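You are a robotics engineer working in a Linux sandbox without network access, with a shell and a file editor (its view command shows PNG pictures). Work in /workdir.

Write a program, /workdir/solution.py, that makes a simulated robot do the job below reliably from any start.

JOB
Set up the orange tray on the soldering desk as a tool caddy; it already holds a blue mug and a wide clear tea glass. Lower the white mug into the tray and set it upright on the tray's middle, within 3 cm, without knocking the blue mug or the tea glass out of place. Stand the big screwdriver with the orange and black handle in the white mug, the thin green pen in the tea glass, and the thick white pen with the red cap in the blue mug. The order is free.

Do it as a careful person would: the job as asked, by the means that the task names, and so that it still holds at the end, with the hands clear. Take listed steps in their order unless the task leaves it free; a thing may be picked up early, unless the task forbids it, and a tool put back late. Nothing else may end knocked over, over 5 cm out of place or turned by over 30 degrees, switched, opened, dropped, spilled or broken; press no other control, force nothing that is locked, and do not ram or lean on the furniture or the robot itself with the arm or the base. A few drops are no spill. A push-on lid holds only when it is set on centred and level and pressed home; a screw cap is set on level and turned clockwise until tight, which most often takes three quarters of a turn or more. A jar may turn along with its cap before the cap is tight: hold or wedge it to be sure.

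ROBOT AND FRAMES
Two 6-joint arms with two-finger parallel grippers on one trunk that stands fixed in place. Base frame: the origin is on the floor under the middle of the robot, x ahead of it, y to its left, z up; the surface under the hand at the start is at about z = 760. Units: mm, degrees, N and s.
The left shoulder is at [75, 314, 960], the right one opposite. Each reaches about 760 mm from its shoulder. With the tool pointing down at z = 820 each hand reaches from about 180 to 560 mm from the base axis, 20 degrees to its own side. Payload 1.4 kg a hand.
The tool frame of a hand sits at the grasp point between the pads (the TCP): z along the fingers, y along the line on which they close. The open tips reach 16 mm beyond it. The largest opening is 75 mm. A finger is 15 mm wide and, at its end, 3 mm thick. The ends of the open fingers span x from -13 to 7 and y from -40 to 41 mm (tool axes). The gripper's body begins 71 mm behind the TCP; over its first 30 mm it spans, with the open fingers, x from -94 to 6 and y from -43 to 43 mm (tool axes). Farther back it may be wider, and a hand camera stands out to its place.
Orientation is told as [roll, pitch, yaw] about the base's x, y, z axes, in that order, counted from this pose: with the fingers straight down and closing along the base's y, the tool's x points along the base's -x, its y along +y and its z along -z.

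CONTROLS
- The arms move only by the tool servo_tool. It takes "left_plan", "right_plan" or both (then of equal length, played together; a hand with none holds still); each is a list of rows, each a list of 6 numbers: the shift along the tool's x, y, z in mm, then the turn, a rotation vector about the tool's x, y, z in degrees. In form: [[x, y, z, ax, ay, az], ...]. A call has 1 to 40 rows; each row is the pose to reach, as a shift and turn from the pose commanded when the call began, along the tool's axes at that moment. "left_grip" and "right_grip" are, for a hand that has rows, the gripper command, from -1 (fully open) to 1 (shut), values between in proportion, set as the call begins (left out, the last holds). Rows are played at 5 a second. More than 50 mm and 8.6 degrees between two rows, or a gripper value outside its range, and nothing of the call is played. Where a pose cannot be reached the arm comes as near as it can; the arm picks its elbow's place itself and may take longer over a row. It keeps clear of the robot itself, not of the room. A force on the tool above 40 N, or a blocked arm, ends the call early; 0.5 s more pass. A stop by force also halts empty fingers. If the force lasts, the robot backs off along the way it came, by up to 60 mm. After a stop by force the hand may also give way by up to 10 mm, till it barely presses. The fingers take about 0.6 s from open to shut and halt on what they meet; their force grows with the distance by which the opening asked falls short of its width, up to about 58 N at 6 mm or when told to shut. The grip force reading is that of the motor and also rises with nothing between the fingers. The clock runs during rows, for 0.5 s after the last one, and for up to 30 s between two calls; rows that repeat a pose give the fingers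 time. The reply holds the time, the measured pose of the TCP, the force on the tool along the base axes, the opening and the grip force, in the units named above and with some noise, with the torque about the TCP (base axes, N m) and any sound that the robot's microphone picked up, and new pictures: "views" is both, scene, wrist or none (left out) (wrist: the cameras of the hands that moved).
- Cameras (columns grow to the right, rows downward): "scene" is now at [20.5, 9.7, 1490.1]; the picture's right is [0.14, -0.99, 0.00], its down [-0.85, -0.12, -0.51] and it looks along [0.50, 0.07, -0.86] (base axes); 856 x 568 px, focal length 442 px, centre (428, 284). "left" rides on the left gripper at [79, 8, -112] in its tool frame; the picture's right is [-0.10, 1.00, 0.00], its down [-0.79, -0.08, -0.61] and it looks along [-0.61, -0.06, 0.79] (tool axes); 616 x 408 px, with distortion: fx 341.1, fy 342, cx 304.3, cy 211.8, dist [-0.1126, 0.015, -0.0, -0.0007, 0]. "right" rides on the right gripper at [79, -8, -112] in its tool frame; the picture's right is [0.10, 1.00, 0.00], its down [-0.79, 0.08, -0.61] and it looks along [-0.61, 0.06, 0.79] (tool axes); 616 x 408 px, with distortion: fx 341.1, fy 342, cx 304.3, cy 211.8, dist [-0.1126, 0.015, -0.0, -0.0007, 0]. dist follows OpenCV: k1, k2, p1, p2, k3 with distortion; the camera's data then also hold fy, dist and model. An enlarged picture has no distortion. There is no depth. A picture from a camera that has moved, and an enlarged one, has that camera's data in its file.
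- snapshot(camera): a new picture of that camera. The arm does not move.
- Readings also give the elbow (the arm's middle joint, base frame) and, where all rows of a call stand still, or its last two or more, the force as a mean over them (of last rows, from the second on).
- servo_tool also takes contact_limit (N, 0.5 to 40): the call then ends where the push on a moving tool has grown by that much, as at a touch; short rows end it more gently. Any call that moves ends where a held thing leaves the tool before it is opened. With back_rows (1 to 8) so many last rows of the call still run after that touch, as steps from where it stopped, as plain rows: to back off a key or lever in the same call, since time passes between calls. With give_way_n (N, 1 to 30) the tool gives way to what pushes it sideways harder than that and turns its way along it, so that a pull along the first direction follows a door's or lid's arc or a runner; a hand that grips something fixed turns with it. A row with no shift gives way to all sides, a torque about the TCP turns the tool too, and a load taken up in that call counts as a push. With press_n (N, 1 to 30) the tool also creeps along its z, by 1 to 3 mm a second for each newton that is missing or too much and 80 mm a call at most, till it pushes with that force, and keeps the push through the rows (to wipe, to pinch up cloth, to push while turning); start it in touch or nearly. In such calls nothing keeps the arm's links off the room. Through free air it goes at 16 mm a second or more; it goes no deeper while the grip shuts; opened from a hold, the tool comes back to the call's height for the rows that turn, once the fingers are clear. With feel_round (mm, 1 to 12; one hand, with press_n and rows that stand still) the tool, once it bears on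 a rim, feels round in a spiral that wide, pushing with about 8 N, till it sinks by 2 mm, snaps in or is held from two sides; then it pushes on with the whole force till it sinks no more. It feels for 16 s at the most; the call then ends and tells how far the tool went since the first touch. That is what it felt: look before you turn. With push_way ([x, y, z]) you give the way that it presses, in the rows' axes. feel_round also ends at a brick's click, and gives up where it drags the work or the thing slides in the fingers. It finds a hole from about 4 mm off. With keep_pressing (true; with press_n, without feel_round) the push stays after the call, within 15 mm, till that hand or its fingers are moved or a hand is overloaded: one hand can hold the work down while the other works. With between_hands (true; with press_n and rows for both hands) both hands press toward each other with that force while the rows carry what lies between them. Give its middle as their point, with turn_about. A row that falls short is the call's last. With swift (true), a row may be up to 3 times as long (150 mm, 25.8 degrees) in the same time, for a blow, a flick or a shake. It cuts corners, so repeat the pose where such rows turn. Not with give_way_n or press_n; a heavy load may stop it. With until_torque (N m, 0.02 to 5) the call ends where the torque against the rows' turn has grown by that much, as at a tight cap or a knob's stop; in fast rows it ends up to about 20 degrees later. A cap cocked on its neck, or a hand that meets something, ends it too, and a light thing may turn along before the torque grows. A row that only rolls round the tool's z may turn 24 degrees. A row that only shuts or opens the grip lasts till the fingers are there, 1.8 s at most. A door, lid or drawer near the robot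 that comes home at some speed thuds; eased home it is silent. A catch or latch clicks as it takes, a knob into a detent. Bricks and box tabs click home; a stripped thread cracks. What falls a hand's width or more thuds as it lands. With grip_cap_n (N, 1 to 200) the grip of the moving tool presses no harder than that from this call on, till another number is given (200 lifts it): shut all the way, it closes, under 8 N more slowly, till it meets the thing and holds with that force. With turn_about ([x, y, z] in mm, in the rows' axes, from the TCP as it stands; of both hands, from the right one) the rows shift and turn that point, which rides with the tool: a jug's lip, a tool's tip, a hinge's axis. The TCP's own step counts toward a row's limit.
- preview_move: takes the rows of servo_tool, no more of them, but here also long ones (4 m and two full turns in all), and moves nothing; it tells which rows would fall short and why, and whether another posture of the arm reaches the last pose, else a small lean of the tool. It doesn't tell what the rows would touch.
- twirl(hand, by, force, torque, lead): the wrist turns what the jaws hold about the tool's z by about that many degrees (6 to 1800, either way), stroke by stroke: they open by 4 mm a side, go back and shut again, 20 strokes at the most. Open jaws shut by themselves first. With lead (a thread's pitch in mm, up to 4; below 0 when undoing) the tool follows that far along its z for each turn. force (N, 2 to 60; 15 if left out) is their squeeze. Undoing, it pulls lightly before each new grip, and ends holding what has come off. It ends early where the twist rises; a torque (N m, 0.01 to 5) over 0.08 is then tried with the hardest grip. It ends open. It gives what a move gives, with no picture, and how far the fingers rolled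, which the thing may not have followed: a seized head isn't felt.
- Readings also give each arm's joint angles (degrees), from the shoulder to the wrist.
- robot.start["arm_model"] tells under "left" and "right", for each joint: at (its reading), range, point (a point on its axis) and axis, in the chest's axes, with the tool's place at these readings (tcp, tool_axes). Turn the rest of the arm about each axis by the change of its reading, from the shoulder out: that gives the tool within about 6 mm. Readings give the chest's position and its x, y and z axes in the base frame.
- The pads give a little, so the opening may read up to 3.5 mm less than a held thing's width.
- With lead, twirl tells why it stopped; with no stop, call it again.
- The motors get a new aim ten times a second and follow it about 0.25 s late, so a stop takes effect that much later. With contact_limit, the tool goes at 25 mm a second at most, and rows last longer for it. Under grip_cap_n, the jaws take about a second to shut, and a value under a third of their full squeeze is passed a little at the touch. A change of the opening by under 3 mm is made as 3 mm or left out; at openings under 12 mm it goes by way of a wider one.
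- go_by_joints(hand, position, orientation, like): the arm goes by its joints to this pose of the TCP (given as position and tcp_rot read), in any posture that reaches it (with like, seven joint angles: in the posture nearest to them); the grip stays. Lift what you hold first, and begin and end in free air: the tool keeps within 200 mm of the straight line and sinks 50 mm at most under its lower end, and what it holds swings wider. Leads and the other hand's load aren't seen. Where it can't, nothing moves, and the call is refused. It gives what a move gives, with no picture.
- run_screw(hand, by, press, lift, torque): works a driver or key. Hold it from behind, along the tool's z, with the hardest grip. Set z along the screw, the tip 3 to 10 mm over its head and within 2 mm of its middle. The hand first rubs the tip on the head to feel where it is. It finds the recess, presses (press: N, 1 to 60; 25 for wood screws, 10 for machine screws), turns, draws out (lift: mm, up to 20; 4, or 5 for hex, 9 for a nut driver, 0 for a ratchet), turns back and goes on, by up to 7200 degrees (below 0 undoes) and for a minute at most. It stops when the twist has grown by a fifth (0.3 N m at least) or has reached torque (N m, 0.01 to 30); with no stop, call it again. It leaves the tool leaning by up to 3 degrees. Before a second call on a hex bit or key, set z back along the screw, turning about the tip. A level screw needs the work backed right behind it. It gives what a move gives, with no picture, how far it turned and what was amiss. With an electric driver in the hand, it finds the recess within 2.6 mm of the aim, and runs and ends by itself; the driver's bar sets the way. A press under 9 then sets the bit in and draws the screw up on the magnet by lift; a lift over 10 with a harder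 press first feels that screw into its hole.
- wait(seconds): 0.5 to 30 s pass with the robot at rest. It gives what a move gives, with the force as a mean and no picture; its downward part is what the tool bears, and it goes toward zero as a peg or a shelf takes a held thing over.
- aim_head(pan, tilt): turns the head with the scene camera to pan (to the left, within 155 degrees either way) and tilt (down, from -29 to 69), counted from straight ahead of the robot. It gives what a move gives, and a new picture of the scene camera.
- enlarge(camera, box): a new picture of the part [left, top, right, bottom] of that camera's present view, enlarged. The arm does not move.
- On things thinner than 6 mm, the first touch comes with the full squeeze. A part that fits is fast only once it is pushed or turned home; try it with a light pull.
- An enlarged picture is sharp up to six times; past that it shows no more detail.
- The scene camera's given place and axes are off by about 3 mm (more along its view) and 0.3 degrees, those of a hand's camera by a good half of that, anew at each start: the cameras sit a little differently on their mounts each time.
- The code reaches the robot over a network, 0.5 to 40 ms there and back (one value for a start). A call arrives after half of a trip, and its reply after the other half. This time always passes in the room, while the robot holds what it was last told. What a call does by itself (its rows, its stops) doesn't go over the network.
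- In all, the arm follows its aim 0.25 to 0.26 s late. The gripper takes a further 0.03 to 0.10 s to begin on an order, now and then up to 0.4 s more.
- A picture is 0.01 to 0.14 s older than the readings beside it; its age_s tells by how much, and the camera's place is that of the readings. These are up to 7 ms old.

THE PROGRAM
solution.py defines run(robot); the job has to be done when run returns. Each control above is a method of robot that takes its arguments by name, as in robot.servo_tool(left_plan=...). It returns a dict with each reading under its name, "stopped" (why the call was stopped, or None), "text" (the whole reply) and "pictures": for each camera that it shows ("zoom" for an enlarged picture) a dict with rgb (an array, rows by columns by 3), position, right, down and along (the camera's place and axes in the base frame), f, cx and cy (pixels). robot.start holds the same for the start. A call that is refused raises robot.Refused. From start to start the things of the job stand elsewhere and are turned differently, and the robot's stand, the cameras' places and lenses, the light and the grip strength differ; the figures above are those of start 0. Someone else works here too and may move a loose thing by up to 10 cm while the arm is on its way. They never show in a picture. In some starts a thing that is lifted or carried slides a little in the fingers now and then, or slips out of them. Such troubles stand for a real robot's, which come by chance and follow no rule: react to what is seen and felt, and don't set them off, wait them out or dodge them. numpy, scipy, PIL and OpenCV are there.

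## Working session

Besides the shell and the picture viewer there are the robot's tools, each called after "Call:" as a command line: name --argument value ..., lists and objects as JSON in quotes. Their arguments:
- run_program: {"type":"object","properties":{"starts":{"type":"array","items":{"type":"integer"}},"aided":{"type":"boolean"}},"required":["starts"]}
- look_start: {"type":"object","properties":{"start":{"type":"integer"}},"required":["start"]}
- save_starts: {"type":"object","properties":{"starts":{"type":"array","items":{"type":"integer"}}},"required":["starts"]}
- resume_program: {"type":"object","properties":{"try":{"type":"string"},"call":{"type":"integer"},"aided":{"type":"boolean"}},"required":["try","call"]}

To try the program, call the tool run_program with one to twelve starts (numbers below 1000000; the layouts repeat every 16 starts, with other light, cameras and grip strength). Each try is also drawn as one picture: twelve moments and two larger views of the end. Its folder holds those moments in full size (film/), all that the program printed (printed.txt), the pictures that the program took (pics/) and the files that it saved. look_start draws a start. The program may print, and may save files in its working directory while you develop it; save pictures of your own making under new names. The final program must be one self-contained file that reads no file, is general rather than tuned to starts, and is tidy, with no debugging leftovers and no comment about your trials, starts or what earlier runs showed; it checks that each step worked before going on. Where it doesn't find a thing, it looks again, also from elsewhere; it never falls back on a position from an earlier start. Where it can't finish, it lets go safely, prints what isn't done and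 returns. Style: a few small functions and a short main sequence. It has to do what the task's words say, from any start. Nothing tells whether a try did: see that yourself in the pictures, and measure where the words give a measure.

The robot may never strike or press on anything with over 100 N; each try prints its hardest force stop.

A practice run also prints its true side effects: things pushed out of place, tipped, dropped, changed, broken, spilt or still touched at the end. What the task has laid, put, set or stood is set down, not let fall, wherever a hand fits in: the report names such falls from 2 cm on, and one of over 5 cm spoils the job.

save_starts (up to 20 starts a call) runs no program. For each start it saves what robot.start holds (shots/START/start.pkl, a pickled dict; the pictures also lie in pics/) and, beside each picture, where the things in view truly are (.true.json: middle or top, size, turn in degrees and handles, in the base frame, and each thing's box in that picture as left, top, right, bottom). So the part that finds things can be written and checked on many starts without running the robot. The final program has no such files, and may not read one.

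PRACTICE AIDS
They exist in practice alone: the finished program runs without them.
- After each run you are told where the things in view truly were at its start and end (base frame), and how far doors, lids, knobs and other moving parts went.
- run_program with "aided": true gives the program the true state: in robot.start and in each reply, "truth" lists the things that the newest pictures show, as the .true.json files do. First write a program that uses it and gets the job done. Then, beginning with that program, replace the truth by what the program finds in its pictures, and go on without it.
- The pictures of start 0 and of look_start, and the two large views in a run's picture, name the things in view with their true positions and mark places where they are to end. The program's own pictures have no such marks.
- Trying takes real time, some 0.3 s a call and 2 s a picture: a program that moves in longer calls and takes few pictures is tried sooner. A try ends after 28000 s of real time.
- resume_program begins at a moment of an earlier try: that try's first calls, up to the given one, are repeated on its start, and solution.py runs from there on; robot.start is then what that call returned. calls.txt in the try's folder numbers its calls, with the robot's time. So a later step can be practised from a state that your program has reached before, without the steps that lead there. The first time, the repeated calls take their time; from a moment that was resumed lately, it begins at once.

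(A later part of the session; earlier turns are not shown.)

```bash
cd /workdir/dev; cat p1_arm.py p3_plan.py
```

```text
"""Sets up the orange tray as a tool caddy.  Units are mm and degrees; poses are 4x4 matrices in the base frame."""
import cv2
import numpy as np
from numpy.linalg import inv, norm
from scipy.spatial import cKDTree
from scipy.spatial.transform import Rotation

UP = np.array([0.0, 0.0, 1.0])
DESK = 760.0


class Setback(Exception):
    """A step did not work; the hand lets go safely and the step is begun anew."""


# ---------------------------------------------------------------- geometry

def turn(axes, *degrees):
    """Rotation matrices from one angle, or array of angles, for each axis."""
    angles = np.stack(np.broadcast_arrays(*degrees), -1)
    return Rotation.from_euler(axes, angles.reshape(-1, len(axes)), degrees=True).as_matrix().reshape(angles.shape[:-1] + (3, 3))


def pose(rot=np.eye(3), at=(0, 0, 0)):
    rot, at = np.asarray(rot), np.asarray(at)
    out = np.zeros(np.broadcast_shapes(rot.shape[:-2], at.shape[:-1]) + (4, 4))
    out[..., :3, :3], out[..., :3, 3], out[..., 3, 3] = rot, at, 1
    return out


def to_pose(row):
    """The pose of [shift, rotation vector]."""
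    return pose(Rotation.from_rotvec(row[..., 3:], degrees=True).as_matrix(), row[..., :3])


def to_row(matrix):
    return np.concatenate([matrix[..., :3, 3], Rotation.from_matrix(matrix[..., :3, :3]).as_rotvec(degrees=True)], -1)


def moved(matrix, points):
    return points @ np.swapaxes(matrix[..., :3, :3], -1, -2) + matrix[..., None, :3, 3]


def raised(matrix, height):
    return pose(at=height * UP) @ matrix


def unit(vectors):
    return vectors / np.maximum(norm(vectors, axis=-1, keepdims=True), 1e-9)


def heading_of(vector):
    return np.degrees(np.arctan2(vector[1], vector[0]))


def ring(count):
    angles = np.arange(count) * 2 * np.pi / count
    return np.stack([np.cos(angles), np.sin(angles), 0 * angles], -1)


def every(*choices):
    """All combinations of the choices, as one flat array for each."""
    return [each.ravel() for each in np.meshgrid(*choices)]


def hand_pose(at, heading, tilt):
    """Fingers down, then tilted outward along the heading."""
    return pose(turn("ZY", heading, -tilt) @ np.diag([-1.0, 1.0, -1.0]), at)


# ---------------------------------------------------------------- the arms

JOINT_RANGE = np.array([(-100, 100), (-88, 118), (26, 175), (-88, 88), (-88, 88), (-118, 118)])
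UPPER_ARM, FOREARM, FOREARM_BEND, WRIST_LINK = 264.0, 252.2, 13.76, 74.1
WRIST_TO_TOOL = pose(turn("Y", 90), (166.3, 0, -44.0))


class Arm:
    """One arm.  Poses given and returned are true ones: the joints stand self.offsets off their readings,
    and the hand a further self.shift, which is self.bias in general and is found more closely at each piece of work."""

    def __init__(self, robot, side):
        self.robot, self.side, self.reading = robot, side, robot.start
        self.sign = 1 if side == "left" else -1
        self.base = np.array(robot.start["chest position"]) + (60, 300 * self.sign, 0)
        self.offsets, self.bias, self.shift = np.zeros(6), np.zeros(3), np.zeros(3)
        self.command = self.read_pose()

    def joints(self, hands):
        wrist = hands @ inv(WRIST_TO_TOOL)
        x, y, z = (wrist[..., :3, 3] - self.base).T
        swing = np.degrees(np.arctan2(y, x))
        pitch, side, roll = Rotation.from_matrix(turn("Z", -swing) @ wrist[..., :3, :3]).as_euler("YZX").T
        out, up = np.hypot(x, y) - 20 - WRIST_LINK * np.cos(pitch), z + WRIST_LINK * np.sin(pitch)
        bend = np.arccos(np.clip((out ** 2 + up ** 2 - UPPER_ARM ** 2 - FOREARM ** 2) / (2 * UPPER_ARM * FOREARM), -1, 1))
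        shoulder = np.degrees(np.arctan2(out, up) - np.arctan2(FOREARM * np.sin(bend), UPPER_ARM + FOREARM * np.cos(bend)))
        elbow = np.degrees(bend) + FOREARM_BEND
        return np.stack([swing, shoulder, elbow, np.degrees(pitch) + 90 - shoulder - elbow,
                         np.degrees(side), np.degrees(roll)], -1)

    def hands(self, angles):
        swing, shoulder, elbow, wrist, side, roll = angles.T
        pitch = shoulder + elbow + wrist - 90
        lean = np.radians([shoulder, shoulder + elbow - FOREARM_BEND, pitch + 90]).T
        links = (UPPER_ARM, FOREARM, WRIST_LINK)
        at = np.stack([20 + np.sin(lean) @ links, 0 * swing, np.cos(lean) @ links], -1)
        return pose(turn("Z", swing), self.base) @ pose(turn("YZX", pitch, side, roll), at) @ WRIST_TO_TOOL

    def angles_for(self, hands):
        """The joints' readings with which the hand truly stands at these poses."""
        return self.joints(pose(at=-self.shift) @ hands) - self.offsets

    def hands_at(self, angles):
        return pose(at=self.shift) @ self.hands(angles + self.offsets)

    def learn(self, hand):
        """Takes the hand to stand truly at this pose: the wrist's joints account for its turn, and the bias for the rest."""
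        angles = self.joints(self.read_pose())
        wrist = Rotation.from_matrix(turn("Z", -angles[0]) @ (hand @ inv(WRIST_TO_TOOL))[:3, :3])
        self.offsets[3:] = wrist.as_euler("YZX", degrees=True) - (angles[1:4].sum() - 90, *angles[4:])
        self.bias = self.shift = (hand - self.hands(angles + self.offsets))[:3, 3]

    def margin(self, hands):
        """By how many degrees the joints stay inside their ranges.  The elbow's last degrees give little reach, and count less."""
        angles = self.angles_for(hands)
        return np.minimum((angles - JOINT_RANGE[:, 0]) * (1, 1, 0.4, 1, 1, 1), JOINT_RANGE[:, 1] - angles).min(-1)

    def within_reach(self, hand, most=200):
        """The pose, drawn toward the shoulder as far as is needed to reach it, up to the most given."""
        hands = pose(at=np.arange(0, most, 2)[:, None] * unit((self.base - hand[:3, 3]) * (1, 1, 0))) @ hand
        return hands[np.minimum(self.margin(hands), 3).argmax()]

    def read_pose(self):
        return pose(turn("xyz", *self.reading[self.side + "_tcp_rot"]) @ np.diag([-1.0, 1.0, -1.0]),
                    self.reading[self.side + "_position"])

    @property
    def hand(self):
        return self.hands_at(self.joints(self.read_pose()))

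    @property
    def opening(self):
        return self.reading[self.side + "_width"]

    def limbs(self):
        """Points round each link: the upper arm, the elbow's crank, the forearm and the wrist."""
        swing, shoulder, elbow, wrist, _, _ = self.joints(self.read_pose())
        links = turn("Y", np.cumsum([shoulder, elbow - 90, 90, wrist]))[:, :, 2] * np.c_[[UPPER_ARM, 60, 245, WRIST_LINK]]
        knots = self.base + np.cumsum([(20, 0, 0), *links], axis=0) @ turn("Z", swing).T
        return [np.vstack([ring(12) * 45 + knot for knot in pair]) for pair in zip(knots, knots[1:])]

    def lag(self):
        return to_row(inv(self.command) @ self.read_pose())

    def play(self, commands, **options):
        for first in range(0, len(commands), 40):
            part = np.array(commands[first:first + 40])
            plan = {self.side + "_plan": to_row(inv(self.command) @ part).round(3).tolist()}
            self.reading = self.robot.servo_tool(**plan, **options)
            self.command = pose(part[-1, :3, :3], self.read_pose()[:3, 3]) if "press_n" in options else part[-1]
            if self.reading["stopped"] or norm(self.lag()[:3]) > 70:
                self.command = self.read_pose()
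                raise Setback(self.reading["stopped"] or "the arm fell short")

    def steps_to(self, goal, step=12):
        """Commands that lead straight to a pose nearby, counted from where the hand has come to rest."""
        row = to_row(inv(self.read_pose()) @ self.hands(self.angles_for(goal)))
        count = int(max(norm(row[:3]) / step, norm(row[3:]) / 4)) + 1
        return list(self.command @ to_pose(row * np.linspace(0, 1, count + 1)[1:, None]))

    def settle(self, goal, **options):
        """Glides to the goal and makes up for what the soft joints leave undone; the height matters least."""
        for _ in range(3):
            self.play(self.steps_to(goal), **options)
            if norm((self.hand - goal)[:3, 3] * (1, 1, 0.4)) < 4:
                break

    def lower(self, goal, way=UP):
        """Creeps down a line through the goal till the hand bears on something; returns how far above the goal it ends."""
        height = (self.hand - goal)[2, 3]
        for _ in range(6):
            steps = self.steps_to(pose(self.hand[:3, :3], goal[:3, 3] + height * way / way[2]))
            steps += steps[-1:] * int(np.clip(height / 4, 8, 16))
            self.play(steps, press_n=2, push_way=(-way @ self.command[:3, :3]).tolist())
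            before, height = height, (self.hand - goal)[2, 3]
            if before - height < 5 or height < -25:
                break
        return height

    def lift(self, height):
        """Rises gently; the shoulder, which sticks the most, begins alone, so that the hand is not dragged sideways."""
        way = list(self.hands_at(self.joints(self.command) - np.outer((1.5, 3), (0, 1, 0, 0, 0, 0))))
        for _ in range(int(height / 7)):
            way.append(self.within_reach(raised(way[-1], 7), most=5))
        self.play(self.hands(np.clip(self.angles_for(np.array(way)), *JOINT_RANGE.T)))

    def set_opening(self, width, rise=0):
        self.play([raised(self.command, rise)] * (7 if width == 0 else 3), **{self.side + "_grip": 1 - min(width, 75) / 37.5})

    def sweep(self, goal, bow):
        """The joints' readings along an eased move; the shoulder leans back by bow on the way, which lifts the hand."""
        start, end = self.joints(self.command), self.angles_for(goal)
        for count in range(4, 120, 2):
            share = 0.5 - 0.5 * np.cos(np.linspace(0, np.pi, count + 1))[:, None]
            angles = start + share * (end - start) - np.minimum(1, 1.5 * np.sin(np.pi * share)) * (0, bow, 0, 0, 0, 0)
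            steps = to_row(inv(self.hands(angles[:-1])) @ self.hands(angles[1:]))
            if norm(steps[:, :3], axis=1).max() < 35 and norm(steps[:, 3:], axis=1).max() < 6.5:
                break
        return angles[1:]


# ---------------------------------------------------------------- planning

HEAD = np.array([20.0, 0.0, 1490.0])


def spread_for(shape):
    """How wide the fingers open round a thing."""
    return 40 if shape is WHITE_MUG else 2 * shape.r.max() + 25


def rim_grips(mug):
    """Hand poses in the mug's frame that pinch its wall beside the handle, and what speaks against each.
    A deep pinch on the side away from the desk's front edge is the safest."""
    azimuth, tilt, way, depth = every(np.arange(55, 306, 10), (15, 25, 33, 40), (-90, 90), (34, 42, 50))
    tips = np.stack([36 + 0 * depth, np.sign(way) * depth * np.tan(np.radians(tilt - 20)) / 2, MUG_HEIGHT - depth], -1)
    grips = pose(turn("Z", azimuth)) @ hand_pose(tips, way, tilt) @ pose(at=-16 * UP)
    toward_edge = np.maximum(-(mug[:3, :3] @ turn("Z", azimuth))[:, 0, 0], 0)
    return grips, np.abs(tilt - 25) / 5 + (50 - depth) / 3 + 20 * toward_edge


def stick_grips(stick, z):
    """Hand poses in a lying stick's frame that hold it at z with the fingertips on the desk, and what speaks against each."""
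    pitch, side, way = every(np.arange(-30, 31, 6), np.arange(-24, 25, 4), (0, 180))
    height = np.interp(z, (0, stick.length), stick.rest)
    bite = (height - (spread_for(stick) / 2 + 3) * np.abs(np.sin(np.radians(side)))) / np.cos(np.radians(side))
    depth = bite / np.cos(np.radians(pitch)) - 6 * np.abs(np.tan(np.radians(pitch)))
    grips = pose(turn("ZY", side, -90) @ turn("ZY", way, pitch), z * UP) @ pose(at=(depth - 16)[:, None] * UP)
    fit = bite > 0.4 * height
    return grips[fit], (8 * (1 - bite / height) + np.abs(pitch) / 30)[fit]


class Room:
    """What stands on the desk, as points."""

    def __init__(self, clutter, places):
        self.tree = cKDTree(np.vstack([clutter] + [moved(place, shape.skin) for shape, place in places.items()]))

    def clearance(self, poses, points):
        return np.minimum(self.tree.query(moved(poses, points), distance_upper_bound=30)[0].min(-1), 30)

    def round_hand(self, hands, opening):
        """The room between the hand and the things, and between all of it but the fingers and the desk."""
        parts = hand_parts(opening)
        return np.minimum(self.clearance(hands, np.vstack(parts)), moved(hands, np.vstack(parts[2:]))[..., 2].min(-1) - DESK)


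def worth(room):
    """Little room counts heavily against a pose, and none rules it out."""
    return np.where(room > 2, 12 * np.log(np.clip(room, 2, 30) / 30), -np.inf)


def awkwardness(hands):
    """A hand that lies flat sags and hangs low, and one that is seen from behind hides what it holds."""
    tilt = np.degrees(np.arccos(np.clip(-hands[:, 2, 2], -1, 1)))
    side_on = np.abs((unit(HEAD - hands[:, :3, 3]) * hands[:, :3, 1]).sum(1))
    return np.maximum(tilt - 55, 0) / 2.5 + np.maximum(tilt - 70, 0) + 25 * ramp(tilt, 25, 45) * np.maximum(0.45 - side_on, 0)


class Goals:
    """Poses that a thing may end in within a target, the poses from which it is lowered to them, and what speaks against each."""

    def __init__(self, shape, target, ends, entries, costs):
        self.target, self.ends, self.entries, self.costs = target, ends, entries, costs
        self.opening = 12 if shape is WHITE_MUG else spread_for(shape) - 10

    def rate(self, arm, room, grip, least=-80):
        hands = self.ends @ grip
        margin = np.minimum(arm.margin(hands), arm.margin(raised(self.entries, 25) @ grip))
        merits = worth(4 * margin) - awkwardness(hands) - self.costs
        hopeful = merits > least
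        merits[hopeful] += worth(room.round_hand(hands[hopeful], self.opening))
        return np.where(hopeful, merits, -np.inf)


def goals_in_tray(room, tray):
    way, aside, shift = every((0, 180), np.arange(-40, 41, 10), (-3, 0, 3))
    ends = tray @ pose(turn("Z", way + aside), np.stack([way / 11 - 8, shift, TRAY_FLOOR + 0 * way], -1))
    clearance = room.clearance(ends, WHITE_MUG.skin[WHITE_MUG.skin[:, 2] > 10])
    return Goals(WHITE_MUG, TRAY, ends, raised(ends, MUG_HEIGHT + 15), -worth(clearance))


def goals_in_cup(arm, stick, cup, tip_down):
    """The stick leans a little, so that it has not far to go when it is let go."""
    aside, lean, spin = every(np.arange(-60, 61, 15), np.arange(5, stick.lean + 1, 5), np.arange(0, 360, 15))
    way = turn("ZY", heading_of(cup[:3, 3] - arm.base) + aside, lean)[:, :, 2]
    foot = cup[:3, 3] + CUP_FLOOR * UP - 50 * way / way[:, 2:] * (1, 1, 0)
    ends, mouth = standing(stick, foot, way, tip_down, spin), cup[:3, 3] + (MUG_HEIGHT + 28) * UP
    return Goals(stick, CUPS[stick], ends, pose(at=mouth - foot) @ ends, np.abs(stick.lean - 5 - lean) / 4)


def goals_on_desk(arm, room, stick, front):
    """Free places well on the desk where a stick lies across the arm's reach, the way it is best taken up."""
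    reach, swing, across = every((380, 410, 440, 470, 500), np.arange(-30, 51, 8), (-110, -90, -70, 70, 90, 110))
    ends = lying(stick, arm.base + turn("Z", swing)[:, :, 0] * reach[:, None], swing + across)
    clearance = np.minimum(room.clearance(ends, stick.skin[::5]), moved(ends, stick.skin)[..., 0].min(1) - front - 35)
    return Goals(stick, None, ends, raised(ends, 45), -worth(clearance - 15) + reach / 20)


def choose_grip(arm, desk, shape, grips, costs, goals):
    """The merit of the best grip that suits both where the thing is and where it goes, and that grip.
    Grips like those that have failed more than once are shunned."""
    room, hands = desk.room(shape), desk.places[shape] @ grips
    failures = sum(norm(to_row(inv(grip) @ grips), axis=1) < 35 for each, grip in desk.failed_grips if each is shape)
    costs = costs + 12 * np.maximum(failures - 1, 0)
    merits = worth(4 * arm.margin(raised(hands, 15))) + worth(room.round_hand(hands, spread_for(shape))) - costs
    best = (-100, None)
    for i in np.argsort(-merits):
        if merits[i] > best[0]:
            merit = merits[i] + goals.rate(arm, room, grips[i], best[0] - merits[i]).max()
            best = max(best, (merit, grips[i]), key=lambda each: each[0])
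    return best


def plan_mug(arm, desk):
    """The grip on the white mug and its goals."""
    goals = goals_in_tray(desk.room(WHITE_MUG), desk.places[TRAY])
    return choose_grip(arm, desk, WHITE_MUG, *rim_grips(desk.places[WHITE_MUG]), goals)[1], goals


def plan_stick(arm, desk, stick):
    """The grip on a stick and its goals: in its cup or, where it lies too awkwardly for that, first elsewhere on the desk."""
    plans = []
    for z, tip_down in stick.grips:
        goals = goals_in_cup(arm, stick, desk.places[CUPS[stick]], tip_down)
        grips, costs = stick_grips(stick, z)
        plans.append((*choose_grip(arm, desk, stick, grips, costs + (0 if tip_down else 4), goals), goals))
    merit, grip, goals = max(plans, key=lambda plan: plan[0])
    if merit < (-100 if stick in desk.laid_anew else -35):
        goals = goals_on_desk(arm, desk.room(stick), stick, desk.front)
        merit, grip = choose_grip(arm, desk, stick, *stick_grips(stick, stick.key[0]), goals)
    return grip, goals
```

```bash
cd /workdir/dev; cat p2_see.py
```

```text
# ---------------------------------------------------------------- what the things look like

COLOURS = ORANGE, RED, GREEN, BLUE, WHITE, DARK, STEEL, LINE, BARE = range(9)


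class Round:
    """A thing that is round about its z axis: rows of (z, radius, colour from here on)."""

    def __init__(self, name, profile, key, rest=None, grips=(), lean=20, least=None):
        self.name, self.key, self.rest, self.grips, self.lean, self.least = name, key, rest, grips, lean, least
        self.z, self.r, colours = (np.array(column) for column in zip(*profile))
        self.length = self.z[-1]
        self.skin = np.vstack([ring(int(self.radius(z)) + 3) * self.radius(z) + z * UP
                               for z in np.linspace(0, self.length, int(self.length / 7))])
        marks = []  # z, angle round the axis, way along it, whether it is a seam between two colours, colour
        along = np.arange(3, self.length - 2)
        share = np.cumsum(self.radius(along) ** 0.6)  # thick parts show best, and get the most marks
        for z in np.interp(np.linspace(0, share[-1], 24), share, along):
            marks += [(z, side, 0, 0, colours[np.searchsorted(self.z, z) - 1]) for side in (-90, 90)]
        for i, z in enumerate(self.z):
            if i in (0, len(profile) - 1):
                marks += [(z, angle, 1 if i else -1, 0, colours[i]) for angle in self.arc(i)]
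            elif colours[i] != colours[i - 1]:
                marks += [(z, angle, way, 1, colours[i - (way > 0)]) for angle in self.arc(i) for way in (-1, 1)]
        self.marks = (np.array(marks) * (1, np.pi / 180, 1, 1, 1)).T.astype(np.float32)

    def arc(self, row):
        return np.linspace(-80, 80, 25) if self.r[row] > 25 else (-25, 0, 25)

    def radius(self, z):
        return np.interp(z, self.z, self.r)

    def outline(self, poses, eye, gap):
        """For each pose: points just inside the edges seen from the eye, points just outside, the inner colours,
        and what each point is worth: nothing when the thing is seen end on."""
        z, angle, way, seam, colours = self.marks
        axis, sight = poses[:, :3, 2], poses[:, :3, 3] - eye
        away = sight - (sight * axis).sum(1, keepdims=True) * axis
        facing = pose(np.stack([unit(away), np.cross(axis, unit(away)), axis], -1), poses[:, :3, 3]).astype(np.float32)
        across, along = norm(away, axis=1, keepdims=True).astype(np.float32), (sight * axis).sum(1, keepdims=True).astype(np.float32) + z
        r, cos, sin, distance = self.radius(z).astype(np.float32), np.cos(angle), np.sin(angle), np.hypot(across, along)
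        wide = r / np.sqrt(np.maximum(1 - (way == 0) * (r / across) ** 2, 0.5))
        edge = np.stack(np.broadcast_arrays(-r * cos * np.where(seam > 0, 1, way * np.sign(along)), wide * sin, z), -1)
        onward = way * np.where(seam > 0, 1, cos) / distance
        normal = np.stack(np.broadcast_arrays(-onward * along, sin * (1 - seam), onward * across), -1)
        inward = np.where(way == 0, np.minimum(r, gap), gap)[:, None]
        inner, outer = moved(facing, edge - inward * normal), moved(facing, edge + gap * normal)
        return inner, outer, colours.astype(int), ramp(across / distance, 0.1, 0.3)


class Outline:
    """A thing known by fixed edges: their points, their outward normals and the colour within."""

    def __init__(self, name, points, normals, colour):
        self.name, self.points, self.normals, self.colour = name, points, normals, colour
        self.skin = np.vstack([points * (1, 1, share) for share in np.linspace(0, 1, 10)])

    def outline(self, poses, eye, gap):
        inner = self.points if self.colour == LINE else self.points - gap * self.normals
        return moved(poses, inner), moved(poses, self.points + gap * self.normals), np.full(len(inner), self.colour), 1


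TRAY_HALF, TRAY_HEIGHT, TRAY_FLOOR = np.array([149.0, 139.0, 0.0]), 60.0, 3.0
CUP_FLOOR, MUG_HEIGHT, GLASS_HEIGHT = 6.0, 95.0, 92.0


def tray_edges():
    sides = [(normal, np.cross(UP, normal)) for normal in ring(4)]
    rows = [((normal + share * along) * TRAY_HALF + height * UP, normal) for normal, along in sides
            for share in np.linspace(-0.97, 0.97, 32) for height in (0, TRAY_HEIGHT)]
    return np.array(rows).swapaxes(0, 1)


TRAY = Outline("orange tray", *tray_edges(), ORANGE)
GLASS = Outline("tea glass", np.tile(ring(40) * 38.7 + GLASS_HEIGHT * UP, (2, 1)), np.vstack([ring(40), -ring(40)]) * 2, LINE)
ARCH = ((50, 81), (56, 80), (62, 77), (67, 72), (71, 65), (73, 56))
HANDLE = Outline("handle", np.array([(x, y, z) for x, z in ARCH for y in (-6.5, 6.5)]), np.tile([(0, -1, 0), (0, 1, 0)], (6, 1)), WHITE)
WHITE_MUG = Round("white mug", [(0, 38, WHITE), (5, 39, WHITE), (95, 39, WHITE)], key=(50, WHITE))
WHITE_MUG.skin = np.vstack([WHITE_MUG.skin, np.stack(every((50, 62, 75), (-5, 5), (25, 50, 78)), -1)])
BLUE_MUG = Round("blue mug", [(0, 38, BLUE), (5, 39, BLUE), (93, 39, WHITE), (95, 38, WHITE)], key=(40, BLUE))
# key: a place on the axis and its colour; rest: the heights of the axis' two ends when lying;
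# grips: (place on the axis, whether the end at z = 0 goes down); least: the score that shows it to stand in its cup
SCREWDRIVER = Round("screwdriver", [(0, 2, DARK), (15, 2.7, STEEL), (102, 2.7, ORANGE), (106, 12, ORANGE), (125, 13, DARK),
                                    (150, 16.5, DARK), (186, 16.5, ORANGE), (198, 14, ORANGE), (204, 7, ORANGE)],
                    key=(155, DARK), rest=(8, 18), grips=[(155, True)], lean=25, least=0.41)
GREEN_PEN = Round("green pen", [(0, 1, STEEL), (18, 4.5, DARK), (51, 5, GREEN), (132, 5, STEEL), (134, 2, STEEL), (142, 2, STEEL)],
                  key=(90, GREEN), rest=(5, 5), grips=[(115, True), (31, False)], least=0.58)
WHITE_PEN = Round("white pen", [(0, 7.3, WHITE), (90, 7.5, RED), (128, 7.7, RED)],
                  key=(109, RED), rest=(7.5, 7.5), grips=[(112, True), (17, False)], least=0.31)
CUPS = {WHITE_PEN: BLUE_MUG, GREEN_PEN: GLASS, SCREWDRIVER: WHITE_MUG}


# ---------------------------------------------------------------- pictures

def ramp(values, low, high):
    return np.clip((values - low) / (high - low), 0, 1)


def colour_maps(logs):
    """How well each pixel fits each colour, from 0 to 1.  The desk's own colour serves as the white balance."""
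    red, blue, light = logs[..., 0] - logs[..., 1], logs[..., 2] - logs[..., 1], logs.max(-1)
    beige = (red > 0.03) & (red < 0.35) & (blue < -0.06) & (blue > -0.4) & (light > 4.7)
    desk = [np.median(each[beige]) for each in (red, blue, light)] if beige.mean() > 0.01 else (0.18, -0.17, 5.35)
    red, blue, light = red - desk[0], blue - desk[1], light - desk[2]
    red = np.where(logs[..., 0] > 5.55, np.maximum(red, -blue), red)  # overexposure clips the red first
    warm = red - blue
    maps = np.zeros((len(COLOURS),) + red.shape, np.float32)
    maps[RED] = ramp(red, 0.35, 0.7) * ramp(blue, -0.1, 0.1)
    maps[ORANGE] = ramp(warm, 0.2, 0.55) * ramp(red, 0.1, 0.25) * (1 - maps[RED])
    maps[GREEN] = ramp(-red, 0.22, 0.45) * ramp(-blue, -0.15, 0.0)
    maps[BLUE] = ramp(blue, 0.35, 0.6) * (1 - maps[RED])
    plain = 1 - maps.max(0)
    maps[DARK] = plain * ramp(-light, 0.5, 0.9)
    maps[WHITE] = plain * ramp(-light, 1.0, 0.6) * (0.3 + 0.7 * ramp(-warm, 0.04, 0.18))
    maps[STEEL] = plain * np.maximum(ramp(-warm, 0.04, 0.18), ramp(-light, 0.2, 0.5))
    maps[LINE] = ramp(cv2.morphologyEx(logs[..., 0], cv2.MORPH_BLACKHAT, np.ones((9, 9))), 0.03, 0.4)
    maps[BARE] = (np.abs(red) < 0.16) & (warm > -0.13) & (warm < 0.3) & (light > -0.6)
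    return maps


def hand_parts(opening):
    """Points on the two fingers, the gripper's body, its camera and the wrist, in the tool's frame."""
    blade = [(x, z) for z, back in ((16, -6), (4, -17), (-10, -29), (-25, -42), (-42, -62), (-57, -100))
             for x in np.linspace(6, back, 2 - back // 25)]
    fingers = [np.array([(x, side * (opening / 2 + out * (8 - 0.3 * z)), z) for x, z in blade for out in (0, 1)])
               for side in (-1, 1)]
    body = np.stack(every(np.linspace(-98, 6, 5), np.linspace(-48, 48, 5), (-71, -100)), -1)
    camera = np.array([(x, y, z) for x, z in ((101, -119), (86, -104), (71, -119), (86, -134), (40, -115)) for y in (-20, 0, 20)])
    return *fingers, body, camera, np.vstack([ring(12) * 45 + (-44, 0, z) for z in (-130, -165, -200)])


class View:
    """A picture with its camera, and which of its pixels are clear of the hand."""

    def __init__(self, picture):
        logs = np.log(cv2.GaussianBlur(picture["rgb"].astype(np.float32), (0, 0), 0.8) + 12)
        self.picture, self.maps = picture, colour_maps(logs)
        self.tints = logs @ np.float32([[0, 2, 0], [1, -2, -2], [0, 0, 2]])
        self.camera = pose(np.array([picture["right"], picture["down"], picture["along"]]).T, picture["position"])
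        self.clear = np.ones(self.maps.shape[1:], np.float32)

    def cover(self, points, rim=4):
        """A mask of what the points enclose in the picture, with a rim of some pixels."""
        corners = cv2.convexHull(np.clip(self.pixels(points), -9999, 9999).astype(np.int32))
        return cv2.dilate(cv2.fillConvexPoly(np.zeros_like(self.clear), corners, 1), np.ones((2 * rim + 1,) * 2))

    def hide(self, place, parts):
        for part in parts:
            self.clear *= 1 - self.cover(moved(place, part))
        return self

    def hide_wall(self, mug):
        """Leaves of a mug only its mouth to be looked through."""
        mouth = ring(24) * 37 + MUG_HEIGHT * UP
        self.clear *= 1 - self.cover(moved(mug, BLUE_MUG.skin), 0) + self.cover(moved(mug, mouth), 0) > 0.5

    @property
    def eye(self):
        return self.camera[:3, 3]

    def pixels(self, points):
        matrix, lens = inv(self.camera).astype(np.float32), self.picture
        x, y, z = (matrix[:3, :3] @ points.reshape(-1, 3).astype(np.float32).T + matrix[:3, 3:]).reshape(3, *points.shape[:-1])
        x, y = x / np.maximum(z, 1), y / np.maximum(z, 1)
        k1, k2 = map(float, lens.get("dist", (0, 0))[:2])
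        square = np.minimum(x * x + y * y, 3)
        bend = 1 + square * (k1 + k2 * square)
        return np.stack([x * bend * lens["f"] + lens["cx"], y * bend * lens.get("fy", lens["f"]) + lens["cy"]], -1).astype(np.float32)

    def read(self, image, points):
        """The image's values at a table of points, 0 outside it."""
        return cv2.remap(image, self.pixels(points), None, cv2.INTER_LINEAR)

    def contrast(self, shape, poses, gap):
        """For each pose and edge point: how much more of the right colour lies inside than outside,
        how much the two sides differ at all, and whether the point shows."""
        pixel = norm(poses[0, :3, 3] - self.eye) / self.picture["f"]
        inner, outer, colours, weight = shape.outline(poses, self.eye, float(np.hypot(gap, pixel)))
        pixels = self.pixels(np.vstack([inner, outer]))
        sides = lambda image: np.split(cv2.remap(image, pixels, None, cv2.INTER_LINEAR), 2)
        shown, step = np.multiply(*sides(self.clear)) * weight, np.subtract(*sides(self.tints))
        step = ramp(np.sqrt(np.einsum("ijk,ijk->ij", step, step)), 0.04, 0.25)
        pixels[..., 1] += colours * len(self.clear)
        return np.subtract(*sides(self.maps.reshape(-1, self.clear.shape[1]))) * shown, step * shown, shown

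    def score(self, shape, poses, gap=2.0):
        colour, step, shown = self.contrast(shape, poses, gap)
        return (0.65 * colour + 0.35 * step).sum(1) / (0.5 * shown.sum(1) + 0.5 * shown.shape[1])

    def match(self, shape, place, lenience=0):
        """The mean contrast in colour over the part of the outline that shows; with lenience, any contrast counts in part."""
        colour, step, shown = self.contrast(shape, place[None], 2.0)
        return (colour + lenience * (step - colour)).sum() / max(shown.sum(), 0.15 * shown.size)


def optimise(score, spread, blur=4.5, caution=0.003):
    """The offsets, of about the given spread, with the best score(offsets, gap), by ever narrower sampling."""
    random, spread, count = np.random.default_rng(0), np.array(spread, float), np.count_nonzero(spread)
    best = np.zeros((30, len(spread)))
    for noise in np.geomspace(1.4, 0.03, 22):
        pairs = best[random.integers(len(best), size=(3, 110 * count))]
        tried = np.vstack([best, pairs[0] + 0.6 * (pairs[1] - pairs[2]) + noise * random.standard_normal(pairs[0].shape) * (spread > 0)])
        best = tried[np.argsort(caution * (tried ** 2).sum(1) - score(tried * spread, max(blur * noise * 0.7, 1.3)))[:10 * count]]
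    return best.mean(0) * spread


def nudged(place, offsets, pivot):
    """A pose shifted and turned, along and about the pivot's axes."""
    return pivot @ to_pose(offsets) @ inv(pivot) @ place


def refine(view, shape, place, spread, blur=4.5):
    """Fits a pose to a picture; spread is the doubt in its shift and turn along the base axes."""
    pivot = pose(at=middle(shape, place))
    return nudged(place, optimise(lambda rows, gap: view.score(shape, nudged(place, rows, pivot), gap), spread, blur), pivot)


def middle(shape, place):
    return moved(place, shape.skin.mean(0)[None])[0]


def grid(centre, half, step, z):
    x, y = (np.arange(-h, h + 1, step) + c for c, h in zip(centre, half))
    return np.stack(np.broadcast_arrays(x[:, None], y, z), -1)


def best_fit(view, shape, places, spread, least):
    """Refines the most likely of many poses, and returns the best if it matches well enough."""
    if len(places) == 0:
        return None
    scores = np.concatenate([view.score(shape, part, 4.0) for part in np.array_split(places, len(places) // 3000 + 1)])
    fits = []
    for _ in range(3):
        start = places[scores.argmax()]
        fits.append(refine(view, shape, start, spread))
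        scores[norm(places[:, :3, 3] - start[:3, 3], axis=1) < 25] = -1
    fit = max(fits, key=lambda place: view.score(shape, place[None])[0])
    return fit if view.match(shape, fit) > least else None


def lying(stick, at, heading):
    """The pose of a stick that lies with its middle over a point; its x axis points up."""
    slope = np.degrees((stick.rest[1] - stick.rest[0]) / stick.length)
    centre = np.asarray(at) * (1, 1, 0) + (DESK + np.mean(stick.rest)) * UP
    return pose(turn("ZYZ", heading, 90 - slope, 180), centre) @ pose(at=-stick.length / 2 * UP)


def standing(stick, foot, way, tip_down, spin=0):
    """Poses of a stick that rises from its foot along a way."""
    x, y, z = np.moveaxis(way, -1, 0)
    upright = pose(turn("ZYZ", np.degrees(np.arctan2(y, x)), np.degrees(np.arctan2(np.hypot(x, y), z)), spin), foot)
    return upright if tip_down else upright @ pose(turn("X", 180), stick.length * UP)


def find_standing(view, stick, cup):
    feet = np.vstack([ring(14) * 28, ring(6) * 14])[:, None] + CUP_FLOOR * UP
    rim = ring(32) * (36 - stick.radius(100)) + MUG_HEIGHT * UP
    places = np.vstack([standing(stick, feet + cup[:3, 3], rim - feet, tip_down) for _, tip_down in stick.grips])
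    place = best_fit(view, stick, places.reshape(-1, 4, 4), (2, 2, 2, 3, 3, 0), 0.1)
    return place if place is not None and view.score(stick, place[None])[0] > stick.least else None


def find_lying(view, stick, centre, half):
    z, colour = stick.key
    spots = grid(centre, half, 4 if stick.radius(z) < 10 else 8, DESK + stick.rest[1])
    spots = spots[view.read(view.maps[colour], spots) > 0.5]
    places = lying(stick, spots[:, None], np.arange(0, 360, 8)) @ pose(at=(stick.length / 2 - z) * UP)
    return best_fit(view, stick, places.reshape(-1, 4, 4), (5, 5, 0, 0, 0, 4), 0.42)


def find_mug(view, mug, centre, half, others):
    z, colour = mug.key
    spots = grid(centre, half, 5, DESK)
    spots = spots[view.read(view.maps[colour], spots + z * UP) > 0.4]
    for other in others:
        spots = spots[norm(spots - other[:3, 3], axis=1) > 70]
    place = best_fit(view, mug, pose(at=spots + 2 * UP), (4, 4, 0, 0, 0, 0), 0.33)
    return turn_to_handle(view, place) if mug is WHITE_MUG and place is not None else place


def turn_to_handle(view, mug):
    """The mug's pose with x toward its handle.  A handle that does not stand out faces the camera."""
    places = mug @ pose(turn("Z", np.arange(0, 360, 4)))
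    scores = view.score(HANDLE, places, 3.0)
    return places[scores.argmax() if scores.max() > 0.15 else (places[:, :3, 0] @ (view.eye - mug[:3, 3])).argmax()]


def find_tray(view):
    spots = grid((550, 0), (250, 450), 10, DESK)
    filled = cv2.blur(view.read(view.maps[ORANGE], spots + 30 * UP), (27, 29))
    places = pose(turn("Z", np.arange(-44, 45, 8)), spots.reshape(-1, 3)[np.argsort(-filled.ravel())[:80], None])
    return best_fit(view, TRAY, places.reshape(-1, 4, 4), (8, 8, 0, 0, 0, 4), 0.2)


def find_glass(view, tray):
    spots = moved(tray, grid((0, 0), TRAY_HALF[:2] - 30, 2, TRAY_FLOOR)).reshape(-1, 3)
    return best_fit(view, GLASS, pose(at=spots), (1.5, 1.5, 0, 0, 0, 0), 0.25)


def find_front(view):
    """The x of the desk's front edge."""
    spots = grid((500, 0), (300, 400), 5, DESK)
    bare = (view.read(view.maps[BARE], spots) > 0.5).mean(1)
    return spots[(bare > 0.6 * bare.max()).argmax(), 0, 0]


def find_clutter(view, places, front):
    """Points that other things may take up: each column on the desk, as far up as it hides the bare desk."""
    bare = cv2.morphologyEx(view.maps[BARE], cv2.MORPH_CLOSE, np.ones((3, 3)))
    known = np.max([bare] + [view.cover(moved(place, shape.skin), 3) for shape, place in places.items()], axis=0)
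    columns = grid((front + 280, 0), (255, 750), 8, DESK).reshape(-1, 1, 3) + np.arange(0, 116, 8)[:, None] * UP
    taken = np.cumprod(view.read(1 - known, columns) > 0.5, axis=1) > 0
    return columns[:, 1:][taken[:, 1:]]
```

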